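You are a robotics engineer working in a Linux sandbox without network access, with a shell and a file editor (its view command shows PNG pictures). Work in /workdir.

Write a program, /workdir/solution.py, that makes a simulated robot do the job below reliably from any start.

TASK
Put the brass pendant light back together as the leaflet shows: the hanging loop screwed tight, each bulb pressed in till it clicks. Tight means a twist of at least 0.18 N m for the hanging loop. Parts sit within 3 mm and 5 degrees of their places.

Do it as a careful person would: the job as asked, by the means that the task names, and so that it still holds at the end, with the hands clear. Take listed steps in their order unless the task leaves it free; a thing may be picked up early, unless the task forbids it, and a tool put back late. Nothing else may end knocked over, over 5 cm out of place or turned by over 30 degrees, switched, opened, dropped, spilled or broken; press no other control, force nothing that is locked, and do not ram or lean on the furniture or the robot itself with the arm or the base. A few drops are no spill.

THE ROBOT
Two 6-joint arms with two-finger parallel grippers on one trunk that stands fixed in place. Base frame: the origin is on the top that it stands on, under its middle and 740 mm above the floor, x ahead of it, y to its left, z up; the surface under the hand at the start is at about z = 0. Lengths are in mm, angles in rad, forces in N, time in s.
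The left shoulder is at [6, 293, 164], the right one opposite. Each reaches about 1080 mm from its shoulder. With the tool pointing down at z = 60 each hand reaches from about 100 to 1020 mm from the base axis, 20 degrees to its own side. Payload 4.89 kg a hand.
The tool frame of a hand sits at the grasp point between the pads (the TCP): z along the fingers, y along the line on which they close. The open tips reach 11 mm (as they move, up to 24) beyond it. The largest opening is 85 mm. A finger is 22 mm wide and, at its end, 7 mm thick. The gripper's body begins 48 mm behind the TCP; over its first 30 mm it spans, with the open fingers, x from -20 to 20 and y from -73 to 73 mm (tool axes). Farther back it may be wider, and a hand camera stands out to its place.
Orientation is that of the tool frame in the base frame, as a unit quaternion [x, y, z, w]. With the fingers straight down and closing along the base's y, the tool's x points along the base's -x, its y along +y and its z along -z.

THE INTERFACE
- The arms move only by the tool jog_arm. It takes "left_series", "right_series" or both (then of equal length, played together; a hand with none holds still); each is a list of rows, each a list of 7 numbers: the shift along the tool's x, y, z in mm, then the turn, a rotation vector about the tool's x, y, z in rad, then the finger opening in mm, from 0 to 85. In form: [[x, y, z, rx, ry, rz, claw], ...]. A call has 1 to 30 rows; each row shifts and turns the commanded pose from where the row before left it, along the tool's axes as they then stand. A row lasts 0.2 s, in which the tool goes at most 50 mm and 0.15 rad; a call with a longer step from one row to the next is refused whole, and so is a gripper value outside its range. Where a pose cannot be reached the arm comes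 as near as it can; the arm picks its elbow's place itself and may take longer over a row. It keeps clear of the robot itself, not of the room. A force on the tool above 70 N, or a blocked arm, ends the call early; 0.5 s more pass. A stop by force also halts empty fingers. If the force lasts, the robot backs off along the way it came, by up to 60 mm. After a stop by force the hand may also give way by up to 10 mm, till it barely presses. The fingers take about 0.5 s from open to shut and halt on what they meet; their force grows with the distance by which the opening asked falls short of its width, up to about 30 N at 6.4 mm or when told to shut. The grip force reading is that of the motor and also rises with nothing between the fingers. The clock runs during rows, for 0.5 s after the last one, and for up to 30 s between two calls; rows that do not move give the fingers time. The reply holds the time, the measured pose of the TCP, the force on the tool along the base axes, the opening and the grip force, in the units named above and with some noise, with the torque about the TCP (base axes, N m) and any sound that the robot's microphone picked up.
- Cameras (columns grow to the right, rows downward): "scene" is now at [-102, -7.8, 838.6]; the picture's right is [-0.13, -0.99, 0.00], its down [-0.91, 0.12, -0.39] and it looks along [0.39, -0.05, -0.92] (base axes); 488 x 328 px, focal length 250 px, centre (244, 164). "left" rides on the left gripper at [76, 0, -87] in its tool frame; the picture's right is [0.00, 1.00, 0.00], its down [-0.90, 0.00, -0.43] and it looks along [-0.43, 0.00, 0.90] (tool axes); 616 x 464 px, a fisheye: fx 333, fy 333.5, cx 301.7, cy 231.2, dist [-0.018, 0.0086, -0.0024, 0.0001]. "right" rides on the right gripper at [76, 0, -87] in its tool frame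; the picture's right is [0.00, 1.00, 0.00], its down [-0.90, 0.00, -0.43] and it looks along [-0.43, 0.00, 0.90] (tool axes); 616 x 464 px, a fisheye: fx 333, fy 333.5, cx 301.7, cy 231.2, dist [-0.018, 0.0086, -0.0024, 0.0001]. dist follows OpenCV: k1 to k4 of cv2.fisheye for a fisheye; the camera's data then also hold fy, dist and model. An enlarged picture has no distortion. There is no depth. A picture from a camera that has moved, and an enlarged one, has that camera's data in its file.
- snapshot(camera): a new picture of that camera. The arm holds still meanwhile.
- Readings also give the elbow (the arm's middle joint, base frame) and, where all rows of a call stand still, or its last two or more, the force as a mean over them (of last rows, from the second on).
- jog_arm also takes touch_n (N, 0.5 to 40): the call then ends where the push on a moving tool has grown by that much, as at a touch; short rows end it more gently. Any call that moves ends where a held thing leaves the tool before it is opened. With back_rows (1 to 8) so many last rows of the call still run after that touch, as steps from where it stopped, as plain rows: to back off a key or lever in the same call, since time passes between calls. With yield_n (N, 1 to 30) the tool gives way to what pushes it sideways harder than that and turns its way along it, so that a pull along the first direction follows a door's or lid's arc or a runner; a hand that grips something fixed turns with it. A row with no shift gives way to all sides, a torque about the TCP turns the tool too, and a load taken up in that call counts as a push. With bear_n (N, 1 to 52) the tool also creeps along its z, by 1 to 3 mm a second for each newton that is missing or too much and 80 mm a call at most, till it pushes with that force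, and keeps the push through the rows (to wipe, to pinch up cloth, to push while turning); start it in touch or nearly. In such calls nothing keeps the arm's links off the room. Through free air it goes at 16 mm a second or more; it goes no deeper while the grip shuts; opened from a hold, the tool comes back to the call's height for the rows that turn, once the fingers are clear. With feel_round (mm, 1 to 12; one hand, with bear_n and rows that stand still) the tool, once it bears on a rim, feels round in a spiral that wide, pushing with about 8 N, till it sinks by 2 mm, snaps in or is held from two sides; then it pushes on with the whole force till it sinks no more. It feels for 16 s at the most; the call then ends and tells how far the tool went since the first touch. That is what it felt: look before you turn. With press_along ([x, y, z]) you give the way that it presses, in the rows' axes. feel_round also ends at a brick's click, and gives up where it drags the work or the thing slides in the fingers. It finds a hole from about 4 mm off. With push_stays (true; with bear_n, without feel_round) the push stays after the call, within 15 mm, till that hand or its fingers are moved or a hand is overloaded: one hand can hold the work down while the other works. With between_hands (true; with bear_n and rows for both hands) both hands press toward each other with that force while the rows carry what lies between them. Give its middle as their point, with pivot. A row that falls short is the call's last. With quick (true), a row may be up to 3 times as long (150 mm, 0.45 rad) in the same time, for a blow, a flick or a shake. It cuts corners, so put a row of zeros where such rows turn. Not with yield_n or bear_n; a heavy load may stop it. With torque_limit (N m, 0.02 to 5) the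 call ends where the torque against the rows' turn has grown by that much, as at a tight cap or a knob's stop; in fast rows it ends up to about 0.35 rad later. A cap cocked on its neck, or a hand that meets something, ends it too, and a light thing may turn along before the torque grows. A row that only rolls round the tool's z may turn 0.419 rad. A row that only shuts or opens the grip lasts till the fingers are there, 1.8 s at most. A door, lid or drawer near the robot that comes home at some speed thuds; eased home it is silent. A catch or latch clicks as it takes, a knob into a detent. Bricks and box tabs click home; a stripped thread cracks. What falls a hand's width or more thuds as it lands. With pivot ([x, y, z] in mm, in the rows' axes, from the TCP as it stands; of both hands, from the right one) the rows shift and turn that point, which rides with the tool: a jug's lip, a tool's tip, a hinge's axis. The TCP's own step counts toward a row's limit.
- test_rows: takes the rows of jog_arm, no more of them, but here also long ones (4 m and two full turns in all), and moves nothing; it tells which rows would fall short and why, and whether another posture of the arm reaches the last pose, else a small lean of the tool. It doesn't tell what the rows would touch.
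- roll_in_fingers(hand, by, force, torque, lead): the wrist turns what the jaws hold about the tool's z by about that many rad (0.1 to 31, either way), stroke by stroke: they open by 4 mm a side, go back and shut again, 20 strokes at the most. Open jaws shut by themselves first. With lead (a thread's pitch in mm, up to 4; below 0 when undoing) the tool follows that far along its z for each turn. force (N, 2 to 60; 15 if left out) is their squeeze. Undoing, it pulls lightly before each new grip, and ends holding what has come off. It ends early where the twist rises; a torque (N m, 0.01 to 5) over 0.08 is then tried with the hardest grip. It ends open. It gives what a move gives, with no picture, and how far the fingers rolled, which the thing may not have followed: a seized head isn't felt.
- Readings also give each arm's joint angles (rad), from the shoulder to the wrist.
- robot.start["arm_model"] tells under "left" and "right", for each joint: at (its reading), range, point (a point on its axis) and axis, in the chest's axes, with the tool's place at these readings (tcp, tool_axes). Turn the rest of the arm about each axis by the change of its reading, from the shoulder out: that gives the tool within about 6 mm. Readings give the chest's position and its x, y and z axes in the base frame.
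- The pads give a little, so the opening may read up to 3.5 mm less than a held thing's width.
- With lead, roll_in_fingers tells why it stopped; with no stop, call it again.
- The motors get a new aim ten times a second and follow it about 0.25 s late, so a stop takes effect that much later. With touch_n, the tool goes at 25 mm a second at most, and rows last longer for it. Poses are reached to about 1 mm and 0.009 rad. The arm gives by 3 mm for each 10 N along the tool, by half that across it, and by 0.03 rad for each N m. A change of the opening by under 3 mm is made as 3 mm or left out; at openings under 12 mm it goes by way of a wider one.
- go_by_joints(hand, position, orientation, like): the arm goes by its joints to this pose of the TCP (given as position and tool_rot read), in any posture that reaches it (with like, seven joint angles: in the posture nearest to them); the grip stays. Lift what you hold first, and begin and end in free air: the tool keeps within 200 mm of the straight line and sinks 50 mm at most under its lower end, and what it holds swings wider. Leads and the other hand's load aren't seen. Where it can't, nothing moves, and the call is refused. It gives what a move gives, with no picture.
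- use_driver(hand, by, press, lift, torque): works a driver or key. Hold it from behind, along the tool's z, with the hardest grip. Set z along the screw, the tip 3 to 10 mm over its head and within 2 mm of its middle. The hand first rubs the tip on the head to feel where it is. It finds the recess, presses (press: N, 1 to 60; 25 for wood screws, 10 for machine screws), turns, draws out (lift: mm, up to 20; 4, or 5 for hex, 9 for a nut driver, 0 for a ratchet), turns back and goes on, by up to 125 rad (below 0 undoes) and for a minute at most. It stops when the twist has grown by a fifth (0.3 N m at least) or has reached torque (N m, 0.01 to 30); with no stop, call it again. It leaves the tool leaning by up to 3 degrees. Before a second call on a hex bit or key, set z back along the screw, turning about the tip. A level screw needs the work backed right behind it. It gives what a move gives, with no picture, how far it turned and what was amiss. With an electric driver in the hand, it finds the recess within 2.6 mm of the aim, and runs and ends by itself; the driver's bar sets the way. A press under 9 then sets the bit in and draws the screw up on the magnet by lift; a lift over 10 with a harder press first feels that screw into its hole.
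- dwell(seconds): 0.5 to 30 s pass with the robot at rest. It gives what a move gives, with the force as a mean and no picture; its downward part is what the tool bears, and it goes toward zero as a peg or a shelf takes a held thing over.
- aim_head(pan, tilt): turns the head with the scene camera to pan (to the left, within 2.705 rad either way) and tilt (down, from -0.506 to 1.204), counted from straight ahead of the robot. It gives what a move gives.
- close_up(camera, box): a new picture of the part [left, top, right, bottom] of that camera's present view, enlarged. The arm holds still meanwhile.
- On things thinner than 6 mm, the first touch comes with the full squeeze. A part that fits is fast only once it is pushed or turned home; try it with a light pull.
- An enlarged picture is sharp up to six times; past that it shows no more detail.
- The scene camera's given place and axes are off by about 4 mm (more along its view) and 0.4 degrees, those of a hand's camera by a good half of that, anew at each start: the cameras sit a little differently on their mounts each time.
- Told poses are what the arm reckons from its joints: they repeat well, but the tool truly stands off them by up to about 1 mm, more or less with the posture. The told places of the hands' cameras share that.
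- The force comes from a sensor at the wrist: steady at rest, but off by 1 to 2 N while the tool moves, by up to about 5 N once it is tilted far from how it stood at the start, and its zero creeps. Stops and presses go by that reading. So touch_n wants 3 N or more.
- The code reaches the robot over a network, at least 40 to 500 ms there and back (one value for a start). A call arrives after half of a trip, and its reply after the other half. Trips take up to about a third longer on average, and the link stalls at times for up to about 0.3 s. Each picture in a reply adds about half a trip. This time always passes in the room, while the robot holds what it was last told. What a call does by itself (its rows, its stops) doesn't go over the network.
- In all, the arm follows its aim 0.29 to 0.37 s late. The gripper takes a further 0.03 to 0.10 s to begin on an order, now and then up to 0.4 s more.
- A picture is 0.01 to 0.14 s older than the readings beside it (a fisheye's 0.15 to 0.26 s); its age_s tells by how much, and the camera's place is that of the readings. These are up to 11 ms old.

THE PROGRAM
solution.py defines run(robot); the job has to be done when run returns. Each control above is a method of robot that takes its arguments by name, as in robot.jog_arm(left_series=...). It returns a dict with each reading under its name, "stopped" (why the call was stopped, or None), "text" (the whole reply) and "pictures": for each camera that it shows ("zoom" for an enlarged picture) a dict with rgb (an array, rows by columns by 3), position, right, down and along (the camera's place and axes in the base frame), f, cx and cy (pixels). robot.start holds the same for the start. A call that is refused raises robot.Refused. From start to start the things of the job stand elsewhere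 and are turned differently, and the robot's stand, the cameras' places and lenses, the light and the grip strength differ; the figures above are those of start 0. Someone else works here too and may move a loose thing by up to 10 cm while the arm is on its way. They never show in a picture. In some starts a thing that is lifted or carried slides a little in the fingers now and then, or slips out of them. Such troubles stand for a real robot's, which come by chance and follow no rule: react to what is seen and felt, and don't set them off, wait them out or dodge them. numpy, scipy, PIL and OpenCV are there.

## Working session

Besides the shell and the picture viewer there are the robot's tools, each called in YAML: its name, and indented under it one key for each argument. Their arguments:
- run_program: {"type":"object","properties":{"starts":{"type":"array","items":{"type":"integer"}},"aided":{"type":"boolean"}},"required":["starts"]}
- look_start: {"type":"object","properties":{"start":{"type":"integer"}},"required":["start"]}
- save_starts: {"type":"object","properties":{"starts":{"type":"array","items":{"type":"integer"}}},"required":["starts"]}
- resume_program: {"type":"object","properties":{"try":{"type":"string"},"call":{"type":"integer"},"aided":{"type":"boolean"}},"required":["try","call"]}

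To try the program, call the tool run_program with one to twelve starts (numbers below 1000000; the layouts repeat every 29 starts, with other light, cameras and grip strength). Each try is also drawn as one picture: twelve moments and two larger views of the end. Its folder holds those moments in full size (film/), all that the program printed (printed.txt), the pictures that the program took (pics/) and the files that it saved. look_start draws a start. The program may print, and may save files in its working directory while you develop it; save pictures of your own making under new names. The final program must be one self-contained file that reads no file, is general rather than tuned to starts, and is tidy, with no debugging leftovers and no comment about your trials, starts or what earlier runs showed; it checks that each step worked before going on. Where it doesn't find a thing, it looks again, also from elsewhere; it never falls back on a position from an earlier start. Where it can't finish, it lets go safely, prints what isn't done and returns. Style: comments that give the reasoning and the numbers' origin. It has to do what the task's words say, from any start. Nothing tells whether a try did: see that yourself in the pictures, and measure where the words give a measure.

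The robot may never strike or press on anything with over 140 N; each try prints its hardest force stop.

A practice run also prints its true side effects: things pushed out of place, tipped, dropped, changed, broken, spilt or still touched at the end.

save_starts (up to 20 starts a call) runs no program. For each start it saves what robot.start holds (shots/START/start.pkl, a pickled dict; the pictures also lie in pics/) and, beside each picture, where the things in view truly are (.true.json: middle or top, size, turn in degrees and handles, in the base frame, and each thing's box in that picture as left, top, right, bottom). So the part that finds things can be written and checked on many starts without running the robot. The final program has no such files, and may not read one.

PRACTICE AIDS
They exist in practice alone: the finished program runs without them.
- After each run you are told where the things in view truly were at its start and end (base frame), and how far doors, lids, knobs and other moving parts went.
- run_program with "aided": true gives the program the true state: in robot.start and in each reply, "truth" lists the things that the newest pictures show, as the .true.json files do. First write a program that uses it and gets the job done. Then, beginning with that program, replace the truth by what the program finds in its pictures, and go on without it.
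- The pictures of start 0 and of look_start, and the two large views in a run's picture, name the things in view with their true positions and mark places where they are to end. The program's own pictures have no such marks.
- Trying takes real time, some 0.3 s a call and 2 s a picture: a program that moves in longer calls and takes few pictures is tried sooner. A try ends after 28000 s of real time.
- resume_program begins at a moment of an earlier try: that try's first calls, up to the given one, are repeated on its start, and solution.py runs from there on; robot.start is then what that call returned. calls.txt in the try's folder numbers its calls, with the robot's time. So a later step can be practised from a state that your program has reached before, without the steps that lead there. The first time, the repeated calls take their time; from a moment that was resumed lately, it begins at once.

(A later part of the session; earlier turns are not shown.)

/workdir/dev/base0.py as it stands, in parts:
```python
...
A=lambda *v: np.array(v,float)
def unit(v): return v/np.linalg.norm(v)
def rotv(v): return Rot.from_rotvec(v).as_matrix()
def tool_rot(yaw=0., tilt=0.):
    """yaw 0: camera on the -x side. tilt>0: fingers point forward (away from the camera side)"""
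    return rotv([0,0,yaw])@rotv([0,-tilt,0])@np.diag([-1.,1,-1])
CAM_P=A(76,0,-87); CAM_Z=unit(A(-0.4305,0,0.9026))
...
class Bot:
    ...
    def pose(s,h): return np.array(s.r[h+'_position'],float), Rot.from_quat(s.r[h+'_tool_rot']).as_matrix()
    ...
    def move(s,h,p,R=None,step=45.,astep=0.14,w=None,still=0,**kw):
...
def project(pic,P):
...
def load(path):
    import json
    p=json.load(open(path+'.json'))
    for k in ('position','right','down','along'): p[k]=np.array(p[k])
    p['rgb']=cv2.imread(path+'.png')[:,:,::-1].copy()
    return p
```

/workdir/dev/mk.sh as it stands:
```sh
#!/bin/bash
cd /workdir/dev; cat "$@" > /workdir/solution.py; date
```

```bash
cd /workdir/dev; cat > mont.py <<'EOF'
import sys,cv2,numpy as np,glob
def mont(files,cols=2,out='/tmp/a.png',scale=1.,gain=1.):
    ims=[cv2.imread(f) if isinstance(f,str) else f for f in files]
    ims=[cv2.resize(i,None,fx=scale,fy=scale,interpolation=cv2.INTER_CUBIC if scale>1 else cv2.INTER_AREA) for i in ims]
    if gain!=1: ims=[np.clip(i*gain,0,255).astype(np.uint8) for i in ims]
    H=max(i.shape[0] for i in ims);W=max(i.shape[1] for i in ims)
    rows=(len(ims)+cols-1)//cols
    o=np.zeros((H*rows,W*cols,3),np.uint8)
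    for k,i in enumerate(ims):
        y,x=k//cols*H,k%cols*W
        o[y:y+i.shape[0],x:x+i.shape[1]]=i
        if isinstance(files[k],str): cv2.putText(o,files[k].split('/')[-1][:-4],(x+3,y+14),0,.45,(0,255,255))
    cv2.imwrite(out,o)
if __name__=='__main__':
    # mont.py run cols scale nums...
    d=sorted(glob.glob('/workdir/runs/*'))[-1] if sys.argv[1]=='-' else glob.glob(f'/workdir/runs/{int(sys.argv[1]):03d}_*')[0]
    fs=[]
    for n in sys.argv[4:]: fs+=sorted(glob.glob(f'{d}/pics/{int(n):03d}_*.png'))
    if not sys.argv[4:]: fs=sorted(glob.glob(f'{d}/pics/*.png'))[3:]
    mont(fs,int(sys.argv[2]),scale=float(sys.argv[3]))
EOF
python3 mont.py - 2 1 5 6 9 10 14
```

```text
(no output)
```

View /tmp/a.png

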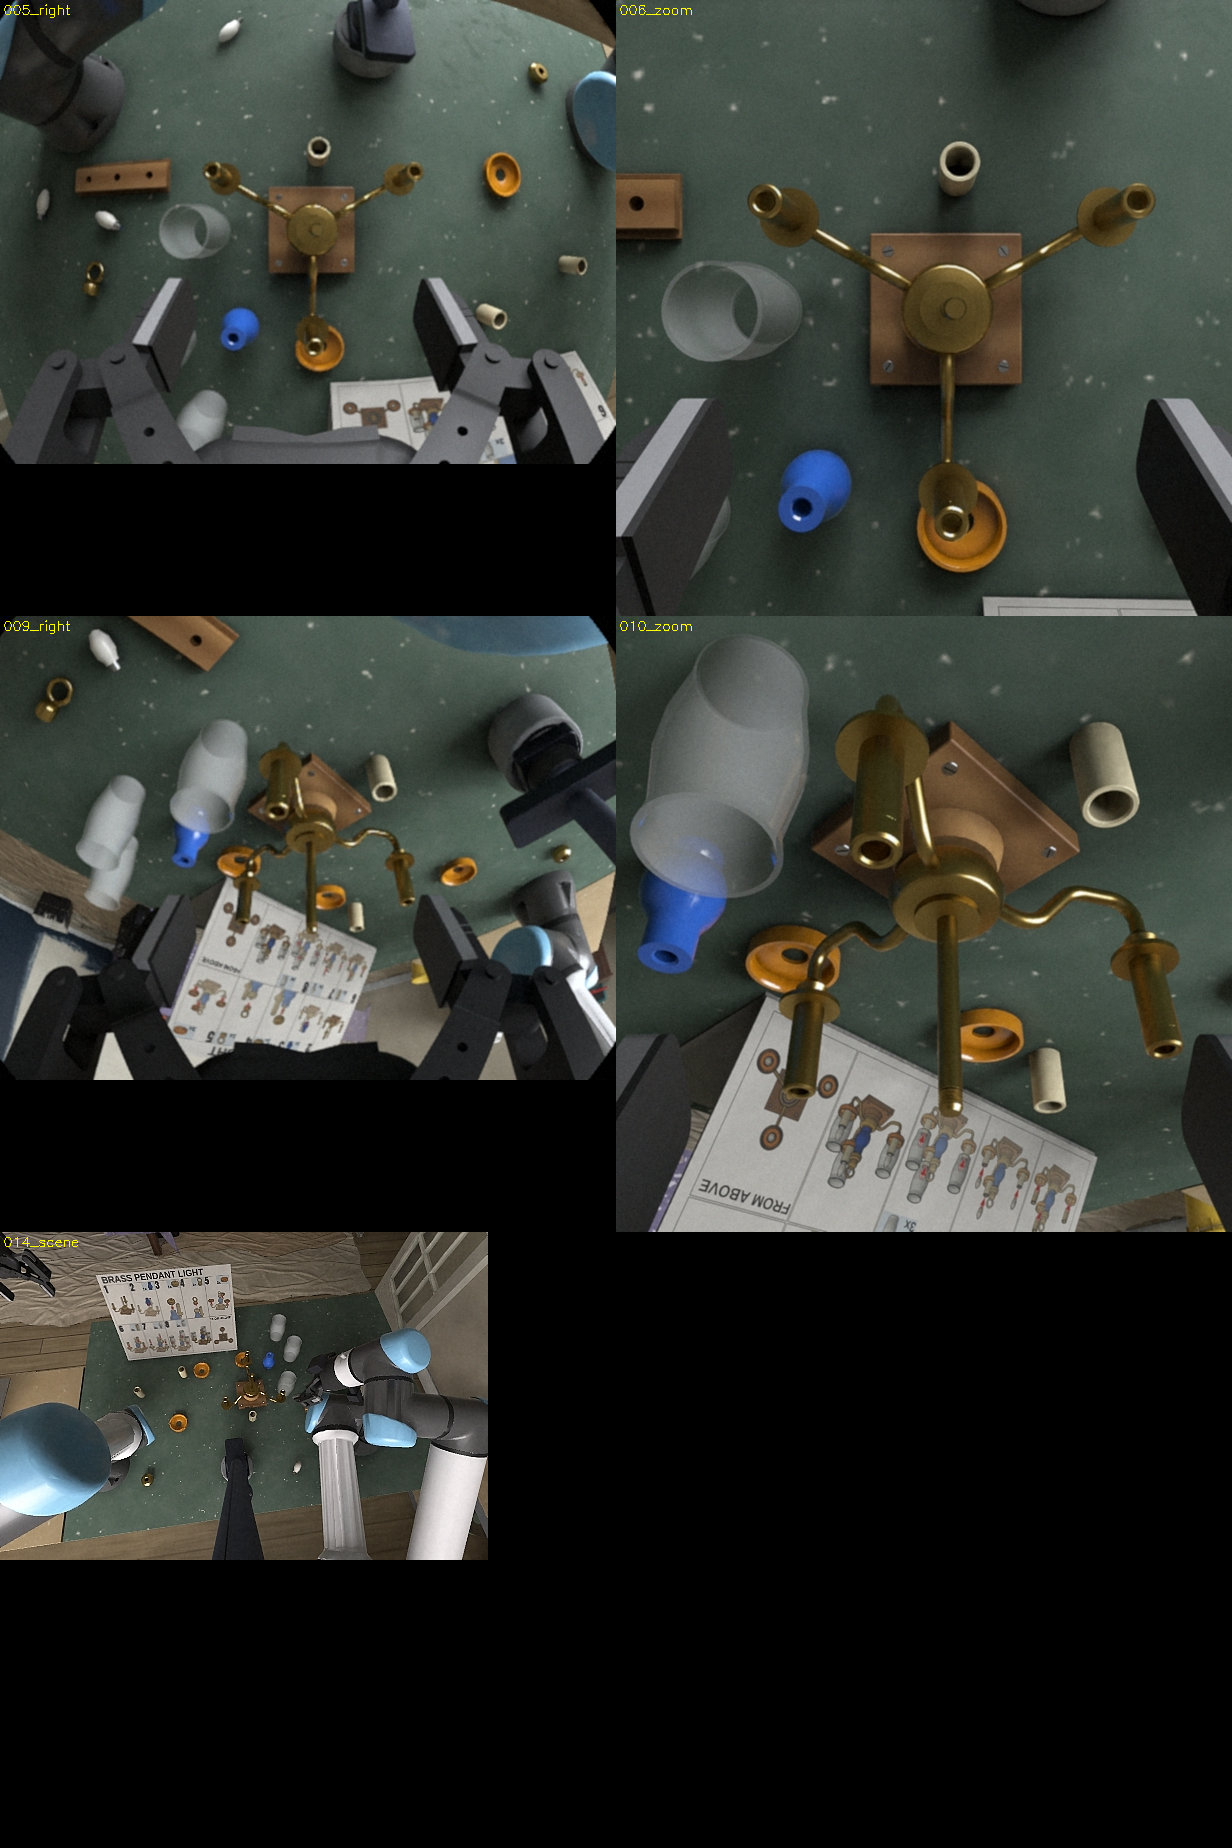

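```bash
cd /workdir/dev; cat >> base0.py <<'EOF'
SIDE={'left':1,'right':-1}
QLO=A(-2.96706,-1.65806,0.03491,-1.15192,-2.96706,-3.05433); QHI=A(2.96706,1.95477,2.86234,4.76475,2.96706,3.05433)
Z=A(0,0,1)
def fk(h,q):
    s=SIDE[h]; ps=-s*q[0]; e=A(np.cos(ps),np.sin(ps),0); n=A(-np.sin(ps),np.cos(ps),0)
    d=lambda a: np.sin(a)*e+np.cos(a)*Z
    B=A(60,420*s,164); el=B-s*7*n+425*d(q[1]); w1=el+392*d(q[1]+q[2]); w2=w1-s*127*n
    ph=q[1]+q[2]-q[3]+np.pi/2; a=d(ph); b=d(ph+np.pi/2); w3=w2+100*a
    z=b*np.sin(q[4])-s*n*np.cos(q[4]); x=rotv(-s*z*q[5])@(-a)
    return w3+242*z, np.stack([x,np.cross(z,x),z],1), dict(el=el,w1=w1,w2=w2,w3=w3)
def ik(h,p,R,flip=1):
    s=SIDE[h]; z=R[:,2]; d=p-242*z-A(60,420*s,164); rho=np.hypot(*d[:2])
    if rho<134: return None
    ps=np.arctan2(d[1],d[0])+s*np.arcsin(134/rho); e=A(np.cos(ps),np.sin(ps),0); n=A(-np.sin(ps),np.cos(ps),0)
    q6=flip*np.arccos(np.clip(-s*z@n,-1,1)); ph=np.arctan2(-z[2]*flip,flip*z@e); a=np.sin(ph)*e+np.cos(ph)*Z
    w=d-100*a; r,hh=w@e,w[2]; c=(r*r+hh*hh-425**2-392**2)/(2*425*392)
    if abs(c)>1: return None
    q4=np.arccos(c); q2=np.arctan2(r,hh)-np.arctan2(392*np.sin(q4),425+392*c)
    q5=(q2+q4-ph+np.pi/2+1.336)%(2*np.pi)-1.336
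    q7=np.arctan2(np.cross(-a,R[:,0])@(-s*z),-a@R[:,0])
    return A((-s*ps+np.pi)%(2*np.pi)-np.pi,q2,q4,q5,q6,q7)
def cam_pose(c,target,up=Z,flipped=True):
    """tool pose with camera at c looking at target; flipped: camera below the tool, picture upside down"""
    al=unit(np.array(target,float)-c); dn=unit(up-al*(up@al))*(1 if flipped else -1); rt=np.cross(dn,al)
    Rc=np.stack([A(0,1,0),A(-0.9026,0,-0.4305),CAM_Z],1)
    R=np.stack([rt,dn,al],1)@np.linalg.inv(Rc); R=Rot.from_matrix(R).as_matrix()
    return c-R@CAM_P,R
def zoom_at(robot,h,pose,P,half):
    p,R=pose
    pic=dict(position=p+R@CAM_P,right=R[:,1],down=R@A(-0.9026,0,-0.4305),along=R@CAM_Z,f=333,fy=333.5,cx=301.7,cy=231.2,model='fisheye',dist=[-0.018,0.0086,-0.0024,0.0001])
    u,v=project(pic,np.array(P,float))[0]
    return robot.close_up(camera=h,box=[int(max(0,u-half)),int(max(0,v-half)),int(min(616,u+half)),int(min(464,v+half))])
EOF
python3 - <<'EOF'
from base0 import *
import pickle
for s in (0,3,8):
  d=pickle.load(open(f'/workdir/shots/{s}/start.pkl','rb'))
  for h in SIDE:
    q=np.delete(d[h+'_joint angles'],2); p,R,_=fk(h,q)
    Rm=Rot.from_quat(d[h+'_tool_rot']).as_matrix()
    print(p-d[h+'_position'],Rot.from_matrix(R.T@Rm).magnitude(), ik(h,np.array(d[h+'_position']),Rm)-q)
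q=A(-0.229, -1.426, 2.449, 1.21, 1.155, -1.14); p,R,x=fk('right',q); print(p,Rot.from_matrix(R).as_quat(),x,ik('right',p,R))
q=A(-0.229, -0.426, 2.449, -.5, -1.155, -1.14); p,R,x=fk('left',q); print(ik('left',p,R,-1))
for name,c,t in [('mast',A(380,60,330),A(0,0,200)),('mast2',A(60,230,300),A(0,0,200)),('grip',A(450,100,400),A(450,-200,440))]:
    for fl in (True,False):
        p,R=cam_pose(c,t,flipped=fl); print(name,fl,p,ik('left',p,R))
EOF
```

```text
[0.29 0.35 0.16] 0.00020367320510332094 [ 0. -0.  0.  0. -0.  0.]
[ 0.28 -0.37  0.48] 0.0004754515978775555 [ 0. -0.  0.  0. -0.  0.]
[-0.13  0.38  0.24] 0.0021599230092170835 [ 0.  0. -0. -0. -0.  0.]
[ 0.09  0.02 -0.19] 0.0002036732051032458 [-0. -0. -0. -0. -0. -0.]
[-0.37 -0.06 -0.36] 0.002010343940816455 [ 0. -0. -0.  0. -0.  0.]
[-0.01 -0.48  0.44] 0.00020367320510331552 [ 0.  0.  0.  0. -0.  0.]
[ 164.71 -206.45  230.55] [-0.45  0.87  0.1   0.2 ] {'el': array([-347.98, -317.72,  225.32]), 'w1': array([ -22.08, -393.68,  429.48]), 'w2': array([   6.75, -270.  ,  429.48]), 'w3': array([ 102.44, -292.3 ,  448.07])} [-0.23 -1.43  2.45  1.21  1.16 -1.14]
[-0.23 -0.43  2.45 -0.5  -1.16 -1.14]
mast True [266.05  42.01 323.89] [ 0.49  0.07  1.58  0.96  1.13 -2.66]
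mast False [285.75  45.12 264.88] [ 0.39  0.56  1.51  0.36  1.02 -0.07]
mast2 True [ 31.07 119.1  285.57] [ 0.32 -1.24  2.4   1.22  0.85 -1.48]
mast2 False [ 37.17 142.47 228.15] None
grip True [450.    -6.15 445.57] [ 0.15 -0.12  1.97  2.29  0.35 -1.1 ]
grip False [450.   -14.38 383.83] [ 0.24  0.65  1.73 -1.1   0.62 -1.99]
```

```bash
cd /workdir/dev; cat >> base0.py <<'EOF'
def jmove(b,h,p,R,w=None):
    q0=np.delete(b.r[h+'_joint angles'],2); q1=ik(h,np.array(p,float),R)
    if q1 is None or (q1<QLO).any() or (q1>QHI).any(): print('NO IK',p,q1); return False
    if w is not None: b.w[h]=w
    n=1
    while True:
        ps=[b.cmd[h]]+[fk(h,q0+(q1-q0)*i/n)[:2] for i in range(1,n)]+[(np.array(p,float),R)]
        rows=[[*map(float,a[1].T@(c[0]-a[0])),*map(float,Rot.from_matrix(a[1].T@c[1]).as_rotvec()),float(b.w[h])] for a,c in zip(ps,ps[1:])]
        if max(np.linalg.norm(r[:3]) for r in rows)<48 and max(np.linalg.norm(r[3:6]) for r in rows)<.145: break
        n+=1
    for i in range(0,len(rows),30):
        b.r=b.robot.jog_arm(**{h+'_series':rows[i:i+30]})
        if b.r['stopped']: break
    pm,Rm=b.pose(h); e=np.linalg.norm(pm-p); b.cmd[h]=(np.array(p,float),R)
    print(f"t={b.r['time_s']} {h} J to {np.array(p)} q {q1} err {pm-p} {Rot.from_matrix(Rm.T@R).magnitude():.4f} stop {b.r['stopped']}")
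    if e>3 or b.r['stopped']:
        print('  ',[l for l in b.r['text'].split('\n') if 'reach' in l or 'row' in l]); b.cmd[h]=(pm,Rm); return False
    return True
EOF
cat > e2.py <<'EOF'
def run(robot):
    b=Bot(robot)
    for pan in (0,1.35,2.7,-1.35,-2.7):
        robot.aim_head(pan=pan,tilt=0.75); robot.snapshot(camera='scene')
    # right hand stands at 450,-200,400
    jmove(b,'right',[450,-200,400],tool_rot(0))
    jmove(b,'left',*cam_pose(A(450,150,500),A(450,-200,480))); robot.snapshot(camera='left')
    robot.close_up(camera='left',box=[170,100,430,360])
    jmove(b,'right',[450,-200,400],tool_rot(-1.571)); robot.snapshot(camera='left'); robot.close_up(camera='left',box=[170,100,430,360])
    for w in (60,40,20,0):
        b.move('right',[450,-200,400],w=w,still=3); robot.close_up(camera='left',box=[220,100,380,260]); robot.snapshot(camera='right')
    jmove(b,'right',[550,-450,400],tool_rot(0),w=85)
    jmove(b,'left',*cam_pose(A(380,60,330),A(0,0,200))); robot.snapshot(camera='left')
    jmove(b,'left',*cam_pose(A(380,60,330),A(0,0,500))); robot.snapshot(camera='left')
    jmove(b,'left',[450,420,400],tool_rot(0))
    jmove(b,'right',*cam_pose(A(500,-300,330),A(500,200,150))); robot.snapshot(camera='right')
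    jmove(b,'right',*cam_pose(A(250,-330,400),A(0,0,250))); robot.snapshot(camera='right')
EOF
./mk.sh base0.py e2.py
```

```text
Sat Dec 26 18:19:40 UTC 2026
```

run_program:
  starts: [11]

```text
start 11: the program ran to its end; ended at 48 s after 38 calls; force stops 0; side effects: none; picture: runs/006_start11/film.png
truly, at the start (base frame, mm): amber glass dish middle [304.0, 42.0, 7.0], turned -57.0 degrees; candle sleeve middle [454.0, -273.0, 22.0], turned 76.0 degrees; frosted glass shade middle [529.0, -290.0, 50.0], turned 14.0 degrees; amber glass dish middle [167.0, 53.0, 7.0], turned -117.0 degrees; candle sleeve middle [338.0, 248.0, 22.0], turned -133.0 degrees; frosted glass shade middle [336.0, -256.0, 50.0], turned -21.0 degrees; amber glass dish middle [182.0, 233.0, 7.0], turned 157.0 degrees; candle sleeve middle [288.0, 149.0, 22.0], turned -129.0 degrees; frosted glass shade middle [468.0, -426.0, 50.0], turned 144.0 degrees; blue glass column middle [404.0, 74.0, 35.0], turned 150.0 degrees; brass collar middle [420.0, 144.0, 10.0], turned -44.0 degrees; candle bulb middle [449.0, -335.0, 10.0], turned 51.0 degrees; candle bulb middle [221.0, -184.0, 10.0], turned 49.0 degrees; candle bulb middle [351.0, -365.0, 10.0], turned -5.0 degrees; hanging loop middle [150.0, -179.0, 9.0], turned -78.0 degrees; leaflet middle [599.0, 170.0, 133.0], turned -90.0 degrees
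truly, at the end (base frame, mm): amber glass dish middle [304.0, 42.0, 7.0], turned -57.0 degrees; amber glass dish middle [167.0, 53.0, 7.0], turned -117.0 degrees; candle sleeve middle [338.0, 248.0, 22.0], turned -133.0 degrees; frosted glass shade middle [336.0, -256.0, 50.0], turned -21.0 degrees; amber glass dish middle [182.0, 233.0, 7.0], turned 157.0 degrees; candle sleeve middle [288.0, 149.0, 22.0], turned -129.0 degrees; blue glass column middle [404.0, 74.0, 35.0], turned 150.0 degrees; brass collar middle [420.0, 144.0, 10.0], turned -44.0 degrees; candle bulb middle [221.0, -184.0, 10.0], turned 49.0 degrees; candle bulb middle [351.0, -365.0, 10.0], turned -5.0 degrees; hanging loop middle [150.0, -179.0, 9.0], turned -78.0 degrees; bulb rack middle [230.0, -385.0, 7.0], turned -90.0 degrees; leaflet middle [599.0, 170.0, 133.0], turned -90.0 degrees
t=13.5 right J to [ 450 -200  400] q [ 0.21 -0.14  1.57  1.42  1.57  0.21] err [-0.1  0.4  0.5] 0.0045 stop None
t=17.0 left J to [450.    37.16 524.75] q [ 0.09 -0.2   1.66  1.62  0.51 -1.38] err [-0.5  -0.16  0.15] 0.0042 stop None
t=20.3 right J to [ 450 -200  400] q [ 0.21 -0.14  1.57  1.42  1.57  1.78] err [-0.1  0.3 -0.5] 0.0028 stop None
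t=22.6 right to [ 450 -200  400] err [-0.1  0.3 -0.4] 0.0041 F [-0.2, 0.1, -0.4] w 60.1 stop None pics []
t=24.7 right to [ 450 -200  400] err [-0.1  0.3 -0.5] 0.0041 F [-0.2, 0.0, -0.9] w 39.9 stop None pics []
t=26.8 right to [ 450 -200  400] err [-0.1  0.3 -0.5] 0.0041 F [-0.2, 0.3, -0.5] w 20.1 stop None pics []
t=28.9 right to [ 450 -200  400] err [-0.1  0.3 -0.5] 0.0041 F [-0.2, 0.0, -0.4] w 0.0 stop None pics []
t=32.5 right J to [ 550 -450  400] q [-0.34 -0.04  1.47  1.43  1.57 -0.34] err [-0.3  0.6 -0.1] 0.0049 stop None
t=35.6 left J to [266.05  42.01 323.89] q [ 0.49  0.07  1.58  0.96  1.13 -2.66] err [-0.05  0.19 -0.39] 0.0020 stop None
NO IK [291.93  46.09 403.45] [ 0.39  0.41  1.27  0.14  1.03 -3.12]
t=41.4 left J to [450 420 400] q [-0.35 -0.28  1.68  1.39  1.57 -0.35] err [-0.5  0.1  0.2] 0.0066 stop None
t=44.8 right J to [ 500.   -184.78  321.62] q [-0.16 -0.14  1.91  1.61  0.8  -1.79] err [0.2  0.88 0.58] 0.0028 stop None
t=47.3 right J to [ 180.44 -238.18  391.39] q [-0.42 -0.66  1.89  0.52  1.23 -2.77] err [0.16 1.08 0.01] 0.0083 stop None
```

```bash
cd /workdir; d=$(ls -d runs/* | tail -1); echo $d; ls $d/pics | grep png | tr '\n' ' '
```

```text
runs/006_start11
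000_left.png 000_right.png 000_scene.png 002_scene.png 004_scene.png 006_scene.png 008_scene.png 010_scene.png 013_left.png 015_zoom.png 017_left.png 018_zoom.png 021_zoom.png 022_right.png 024_zoom.png 025_right.png 027_zoom.png 028_right.png 031_zoom.png 032_right.png 036_left.png 037_left.png 041_right.png 044_right.png 
```

```bash
cd /workdir/dev; python3 mont.py - 3 0.9 2 4 6 8 10; cp /tmp/a.png /tmp/b.png; python3 mont.py - 3 0.85 13 15 17 18 31 32 36 41 44
```

```text
(no output)
```

View /tmp/b.png

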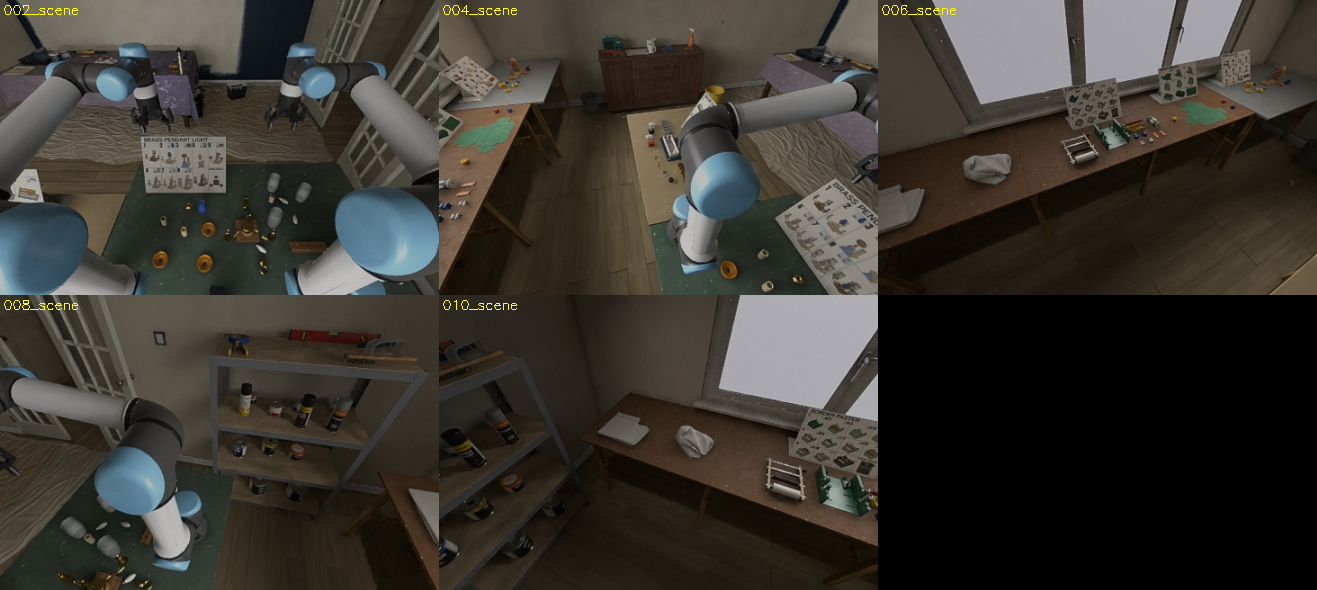

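View /tmp/a.png

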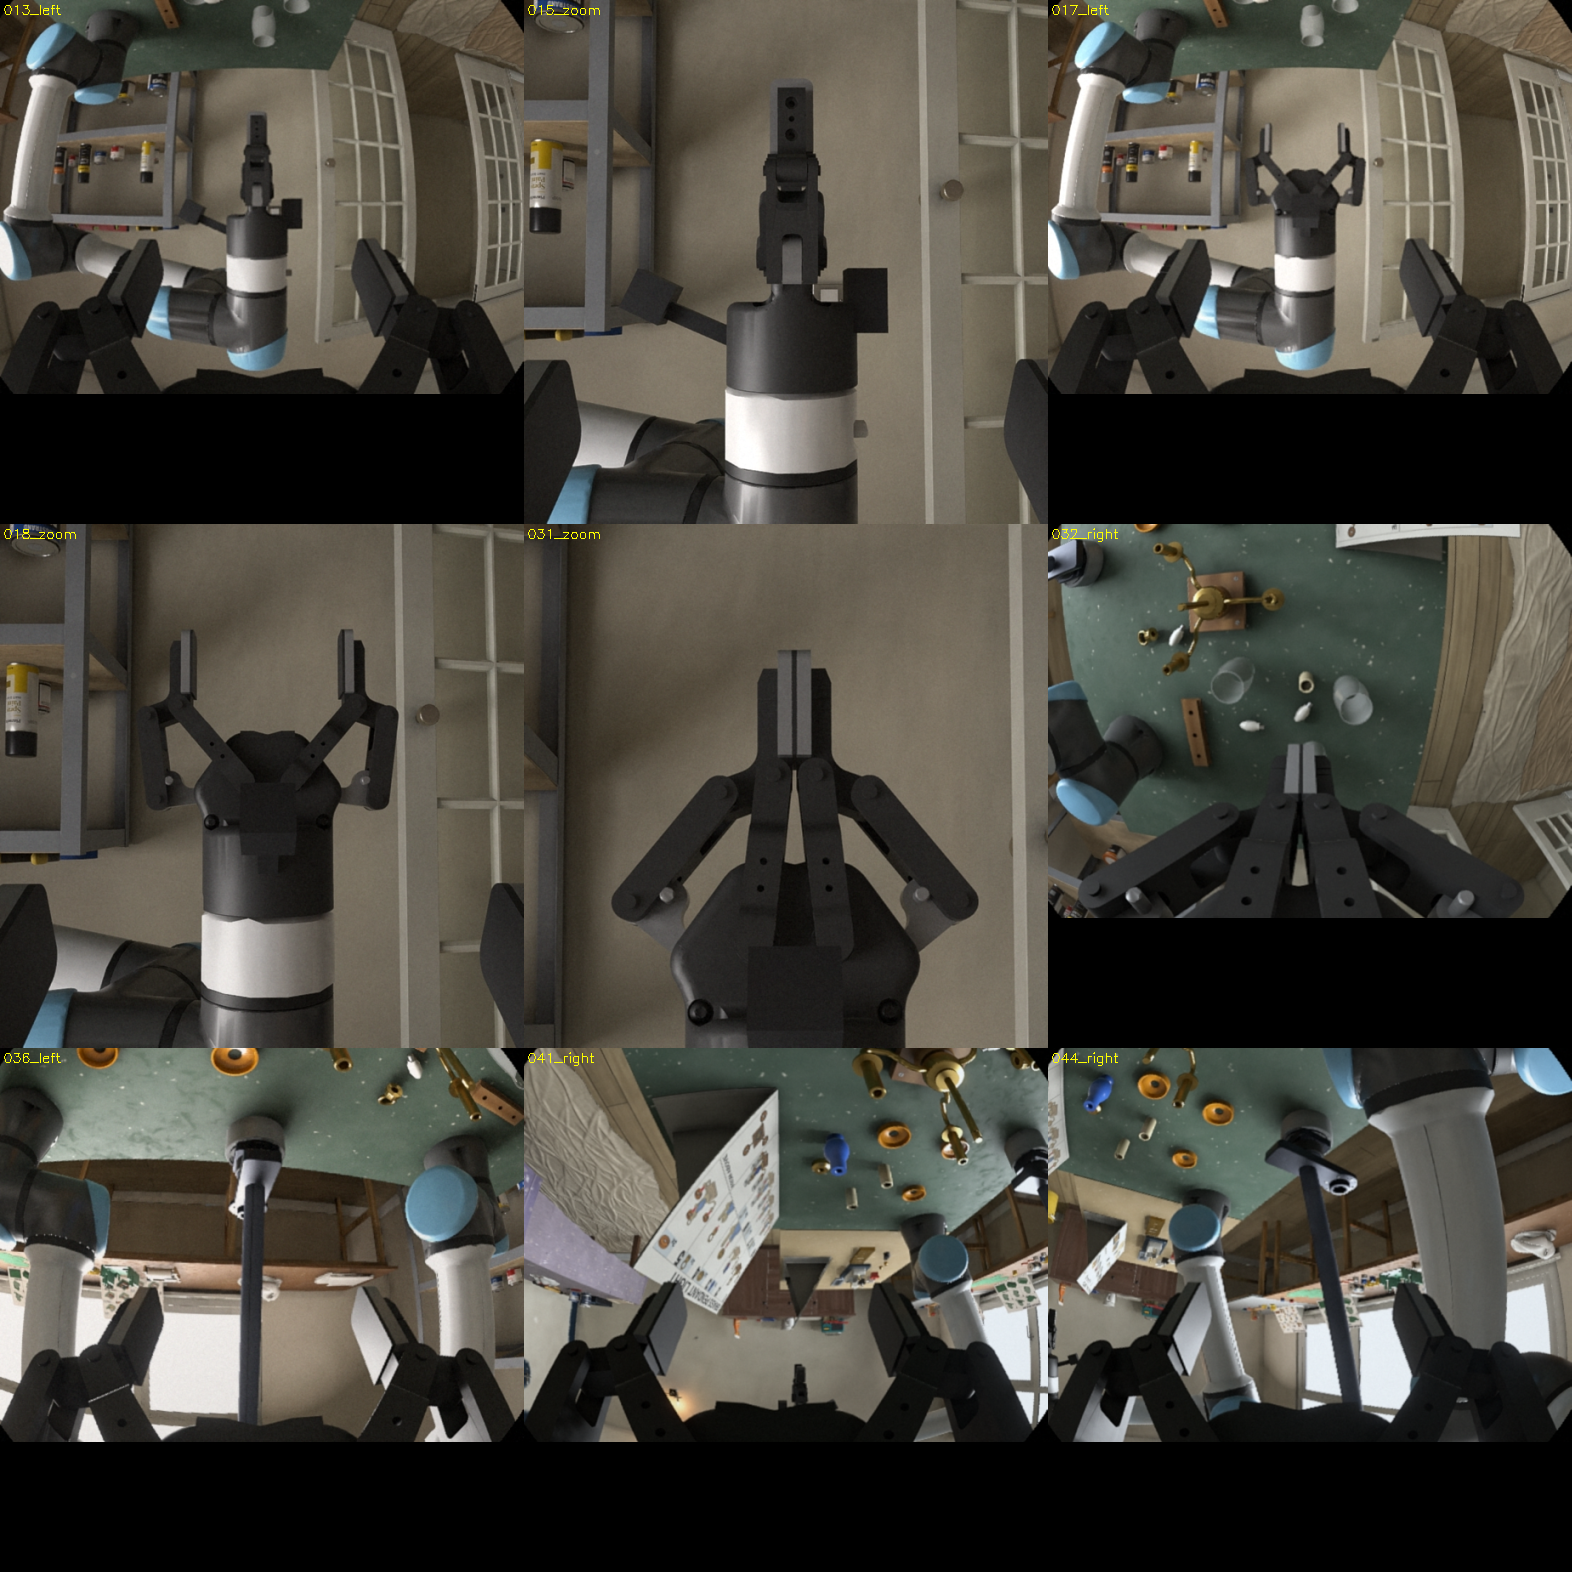

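```bash
cd /workdir/dev; cat > rect.py <<'EOF'
from base0 import *
def rect(pic,O,U,V,ur,vr,sc=3,grid=10,gain=1.,lab=2):
    us=np.arange(ur[0],ur[1],1/sc); vs=np.arange(vr[1],vr[0],-1/sc)
    uu,vv=np.meshgrid(us,vs)
    P=np.array(O,float)+uu[...,None]*np.array(U,float)+vv[...,None]*np.array(V,float)
    m=project(pic,P.reshape(-1,3)).reshape(*uu.shape,2).astype(np.float32)
    im=cv2.remap(pic['rgb'][:,:,::-1],m[...,0],m[...,1],cv2.INTER_CUBIC)
    im=np.clip(im*float(gain),0,255).astype(np.uint8); o=im.copy()
    for u in range(int(np.ceil(ur[0]/grid))*grid,int(ur[1]),grid):
        x=int(round((u-ur[0])*sc)); cv2.line(o,(x,0),(x,o.shape[0]),(0,255,255) if u%(grid*lab)==0 else (0,140,140))
    for v in range(int(np.ceil(vr[0]/grid))*grid,int(vr[1]),grid):
        y=int(round((vr[1]-v)*sc)); cv2.line(o,(0,y),(o.shape[1],y),(0,255,255) if v%(grid*lab)==0 else (0,140,140))
    o=cv2.addWeighted(o,.3,im,.7,0)
    for u in range(int(np.ceil(ur[0]/grid/lab))*grid*lab,int(ur[1]),grid*lab): cv2.putText(o,str(u),(int((u-ur[0])*sc)-8,12),0,.4,(0,255,0))
    for v in range(int(np.ceil(vr[0]/grid/lab))*grid*lab,int(vr[1]),grid*lab): cv2.putText(o,str(v),(0,int((vr[1]-v)*sc)+4),0,.4,(0,255,0))
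    return o
EOF
python3 - <<'EOF'
from rect import *; from mont import mont
d='/workdir/runs/006_start11/pics/'
O=[450,-200,399.6]
ims=[rect(load(d+'015_zoom'),O,[-1,0,0],[0,0,-1],(-80,120),(-200,40),2.4,gain=1.8), rect(load(d+'018_zoom'),O,[-1,0,0],[0,0,-1],(-100,100),(-200,40),2.4,gain=1.8)]
mont(ims,2)
ims=[rect(load(d+f'{n:03d}_zoom'),[450,-189,399.6],[-1,0,0],[0,0,-1],(-75,75),(-90,30),4,gain=1.8) for n in (21,24,27,31)]
mont(ims,2,'/tmp/b.png')
EOF
```

```text
(no output)
```

View /tmp/a.png

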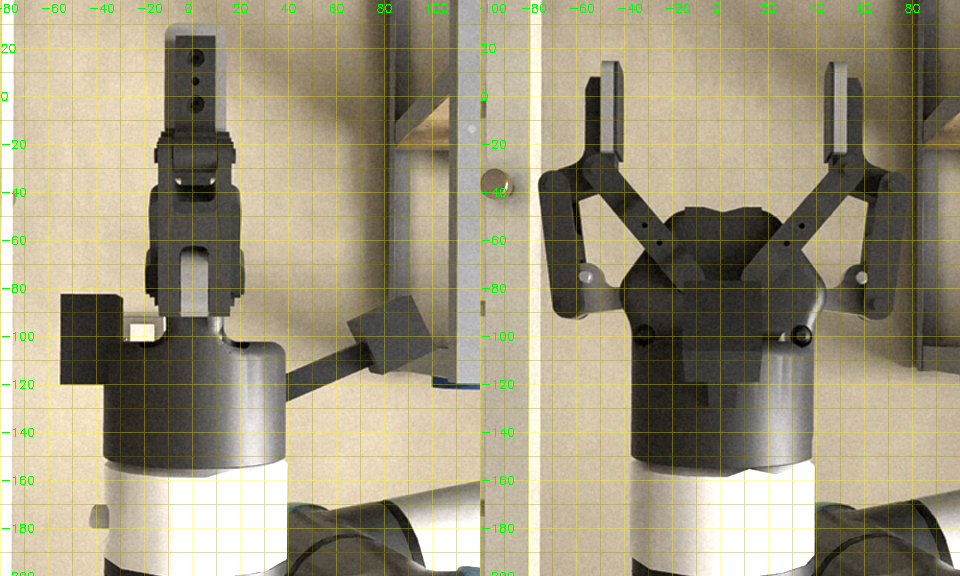

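View /tmp/b.png

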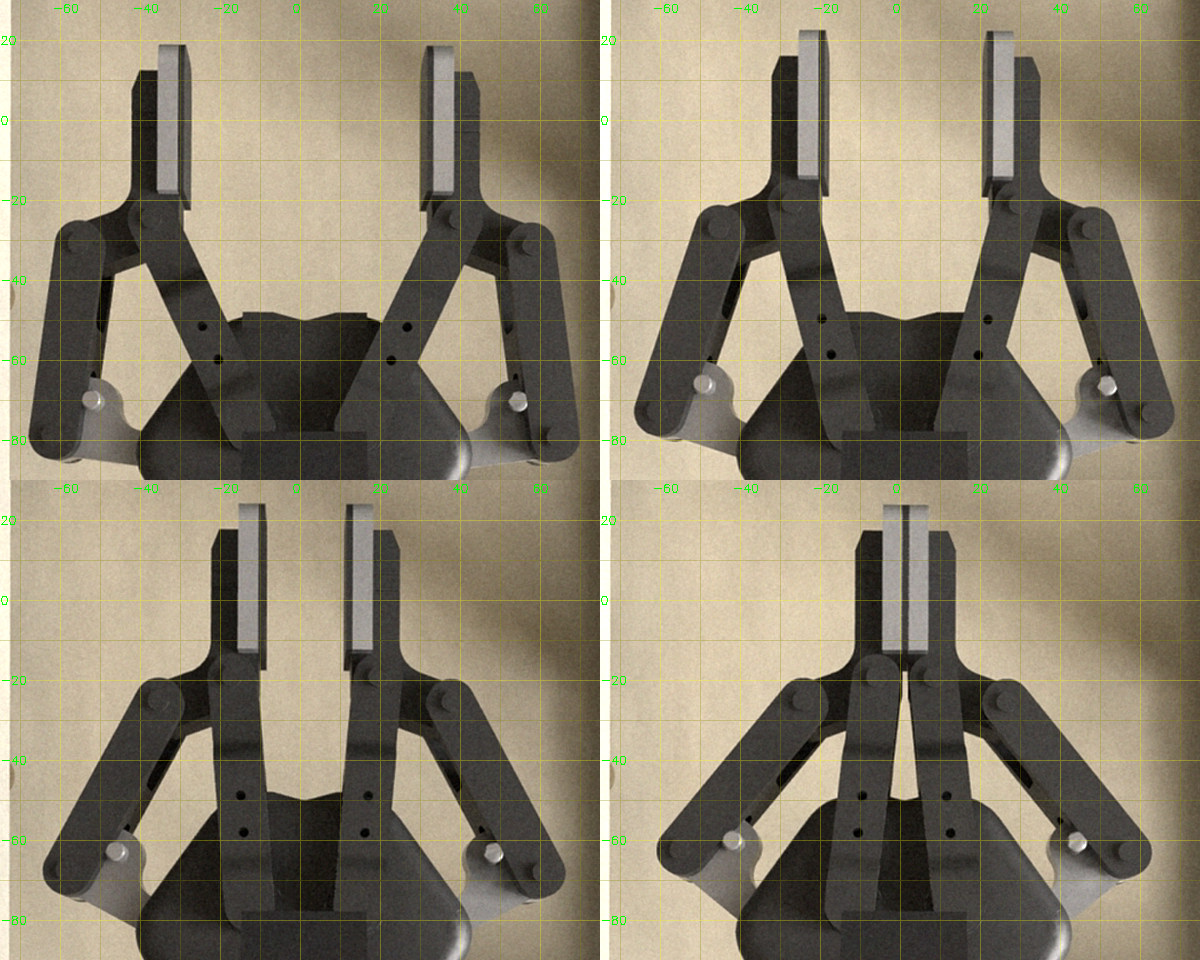

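```bash
cd /workdir/dev; cat >> base0.py <<'EOF'
def tipz(w): return -33+np.sqrt(57.15**2-(w/2-5.1)**2)
EOF
cat > e3.py <<'EOF'
def run(robot):
    b=Bot(robot)
    jobs={'right':[('bulb',351,-365,1.5,19,np.radians(-5)),('loop',150,-179,1.5,26,np.radians(-78)),('shade',468,-426,50,58,0),('sleeve',454,-273,33,24,0)],
          'left':[('dish',182,233,1.5,58,0),('column',404,74,55,24,0),('collar',420,144,3,35,1.2)]}
    for h in jobs:
        o='left' if h=='right' else 'right'; s=SIDE[h]
        jmove(b,h,[450,300*s,400],tool_rot(0))
        jmove(b,o,[450,-300*s,400],tool_rot(0))
        camp=cam_pose(A(400,-60*s,375),A(400,200*s,375)); jmove(b,o,*camp)
        for name,x,y,zt,d,yaw in jobs[h]:
            print('==',name)
            R=tool_rot(yaw)
            jmove(b,h,[x,y,330],R,w=min(85,d+22))
            z=zt+tipz(d)
            b.move(h,[x,y,z+95],R); robot.snapshot(camera=h); zoom_at(robot,h,b.pose(h),[x,y,zt],70)
            b.move(h,[x,y,z],R,step=25)
            b.move(h,[x,y,z],R,w=0 if name!='shade' else 45,still=3); print(b.r[h+'_width'],b.r[h+'_grasp_force'])
            b.move(h,[x,y,330],R,step=30)
            robot.snapshot(camera=h); robot.close_up(camera=h,box=[200,200,400,400])
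            jmove(b,h,[400,200*s,400],tool_rot(1.571*s))
            zoom_at(robot,o,b.pose(o),[400,200*s,372 if name not in('shade','column') else 360],52 if name!='shade' else 85)
            if name in('bulb','loop'):
                jmove(b,h,[400,200*s,400],tool_rot(0)); zoom_at(robot,o,b.pose(o),[400,200*s,380],52)
                jmove(b,h,[400,200*s,400],tool_rot(-1.571*s)); zoom_at(robot,o,b.pose(o),[400,200*s,380],52)
            jmove(b,h,[x,y,330],R)
            b.move(h,[x,y,z+10],R); b.move(h,[x,y,z],R,step=5); b.move(h,[x,y,z],R,w=min(85,d+22),still=2); b.move(h,[x,y,330],R)
EOF
./mk.sh base0.py e3.py
```

```text
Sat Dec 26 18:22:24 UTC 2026
```

run_program:
  starts: [11]

```text
start 11: the program ran to its end; ended at 185 s after 126 calls; force stops 4, the hardest at 88 N; side effects: none; picture: runs/007_start11/film.png
truly, at the start (base frame, mm): amber glass dish middle [304.0, 42.0, 7.0], turned -57.0 degrees; candle sleeve middle [454.0, -273.0, 22.0], turned 76.0 degrees; frosted glass shade middle [529.0, -290.0, 50.0], turned 14.0 degrees; amber glass dish middle [167.0, 53.0, 7.0], turned -117.0 degrees; candle sleeve middle [338.0, 248.0, 22.0], turned -133.0 degrees; frosted glass shade middle [336.0, -256.0, 50.0], turned -21.0 degrees; amber glass dish middle [182.0, 233.0, 7.0], turned 157.0 degrees; candle sleeve middle [288.0, 149.0, 22.0], turned -129.0 degrees; frosted glass shade middle [468.0, -426.0, 50.0], turned 144.0 degrees; blue glass column middle [404.0, 74.0, 35.0], turned 150.0 degrees; brass collar middle [420.0, 144.0, 10.0], turned -44.0 degrees; candle bulb middle [449.0, -335.0, 10.0], turned 51.0 degrees; candle bulb middle [221.0, -184.0, 10.0], turned 49.0 degrees; candle bulb middle [351.0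, -365.0, 10.0], turned -5.0 degrees; hanging loop middle [150.0, -179.0, 9.0], turned -78.0 degrees; leaflet middle [599.0, 170.0, 133.0], turned -90.0 degrees
truly, at the end (base frame, mm): amber glass dish middle [304.0, 42.0, 7.0], turned -57.0 degrees; candle sleeve middle [454.0, -272.0, 22.0], turned 76.0 degrees; frosted glass shade middle [529.0, -290.0, 50.0], turned 14.0 degrees; amber glass dish middle [167.0, 53.0, 7.0], turned -117.0 degrees; candle sleeve middle [338.0, 248.0, 22.0], turned -133.0 degrees; frosted glass shade middle [336.0, -256.0, 50.0], turned -21.0 degrees; amber glass dish middle [182.0, 233.0, 7.0], turned 157.0 degrees; candle sleeve middle [288.0, 149.0, 22.0], turned -129.0 degrees; frosted glass shade middle [468.0, -425.0, 50.0], turned 144.0 degrees; blue glass column middle [404.0, 74.0, 35.0], turned 150.0 degrees; brass collar middle [421.0, 144.0, 10.0], turned -45.0 degrees; candle bulb middle [221.0, -184.0, 10.0], turned 49.0 degrees; candle bulb middle [351.0, -359.0, 10.0], turned 85.0 degrees; hanging loop middle [144.0, -208.0, 9.0], turned -65.0 degrees; leaflet middle [599.0, 170.0, 133.0], turned -90.0 degrees
t: [-0.246, 1.082] | stops so far: 3, the hardest at 88 N
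== collar
t=165.4 left J to [420 144 330] q [ 0.35 -0.14  1.74  1.6   1.57  1.55] err [-14.9 -45.4  -7.7] 0.7540 stop stopped in row 6 (right hand): the force on the tool passed its limit at 70 N (the readings are from after the stop); the commanded pose is now the measured one
   ['stopped in row 6 (right hand): the force on the tool passed its limit at 70 N (the readings are from after the stop); the commanded pose is now the measured one']
t=167.9 left to [420.   144.   120.79] err [-1.8  -2.6  -1.59] 0.0108 F [0.0, 0.1, 0.0] w 56.8 stop None pics []
    time_s: 167.9 | left_position: [418.2, 141.4, 119.2] | left_tool_rot: [-0.561, 0.828, 0.003, 0.0] | left_contact_force: [0.0, 0.1, 0.0] | left_moment: [-0.02, -0.02, -0.01] | left_width: 56.8 | left_grasp_force: 0.1 | left_joint angles: [0.363, 0.037, 0.0, 2.152, 2.183, 1.574, 1.555] | left_elbow: [72.2, 408.0, 589.1] | right_position: [421.7, 42.3, 377.9] | right_tool_rot: [0.631, -0.603, -0.34, -0.349] | right_contact_force: [1.9, -1.4, -0.8] | right_moment: [0.15, 0.18, 0.21] | right_width: 55.1 | right_grasp_force: 0.1 | right_joint angles: [0.307, -0.087, 0.0, 1.984, 2.34, 0.62, -1.079] | right_elbow: [21.9, -425.1, 586.8] | left joints allow a turn about the tool's z of: [4.538, -1.396] | chest position: [0.1, 0.0, 163.9] | chest axes: [[1.0, 0.0, 0.0], [0.0, 1.0, 0.0], [0.0, 0.0, 1.0]] | head pan, tilt: [-0.246, 1.082] | stops so far: 4, the hardest at 88 N
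t=169.8 left to [420.   144.    25.79] err [ 0.2  -0.3  -0.09] 0.0034 F [0.2, -0.1, 0.5] w 56.8 stop None pics []
t=171.5 left to [420.   144.    25.79] err [ 0.2  -0.1  -0.39] 0.0052 F [0.1, -0.2, 0.2] w 35.6 stop None pics []
35.6 26.3
t=174.4 left to [420 144 330] err [-0.2  1.3  0.5] 0.0052 F [0.1, -0.1, -0.6] w 35.6 stop None pics []
t=176.2 left J to [400 200 400] q [ 0.24 -0.25  1.65  1.4   1.57  1.81] err [-0.6  2.2  0.4] 0.0114 stop None
t=177.7 left J to [420 144 330] q [ 0.35 -0.14  1.74  1.6   1.57  1.55] err [-0.2  1.5 -0.3] 0.0084 stop None
t=179.8 left to [420.   144.    35.79] err [-0.6   0.4   0.61] 0.0084 F [-0.5, 0.0, 0.0] w 35.6 stop None pics []
t=180.9 left to [420.   144.    25.79] err [0.5  0.   0.41] 0.0084 F [0.1, 0.0, -0.2] w 35.6 stop None pics []
t=182.4 left to [420.   144.    25.79] err [0.5  0.   0.41] 0.0084 F [-0.4, 0.0, 0.3] w 57.8 stop None pics []
t=184.5 left to [420 144 330] err [-0.8  1.1  0.6] 0.0127 F [-0.2, -0.2, -0.7] w 57.8 stop None pics []
```

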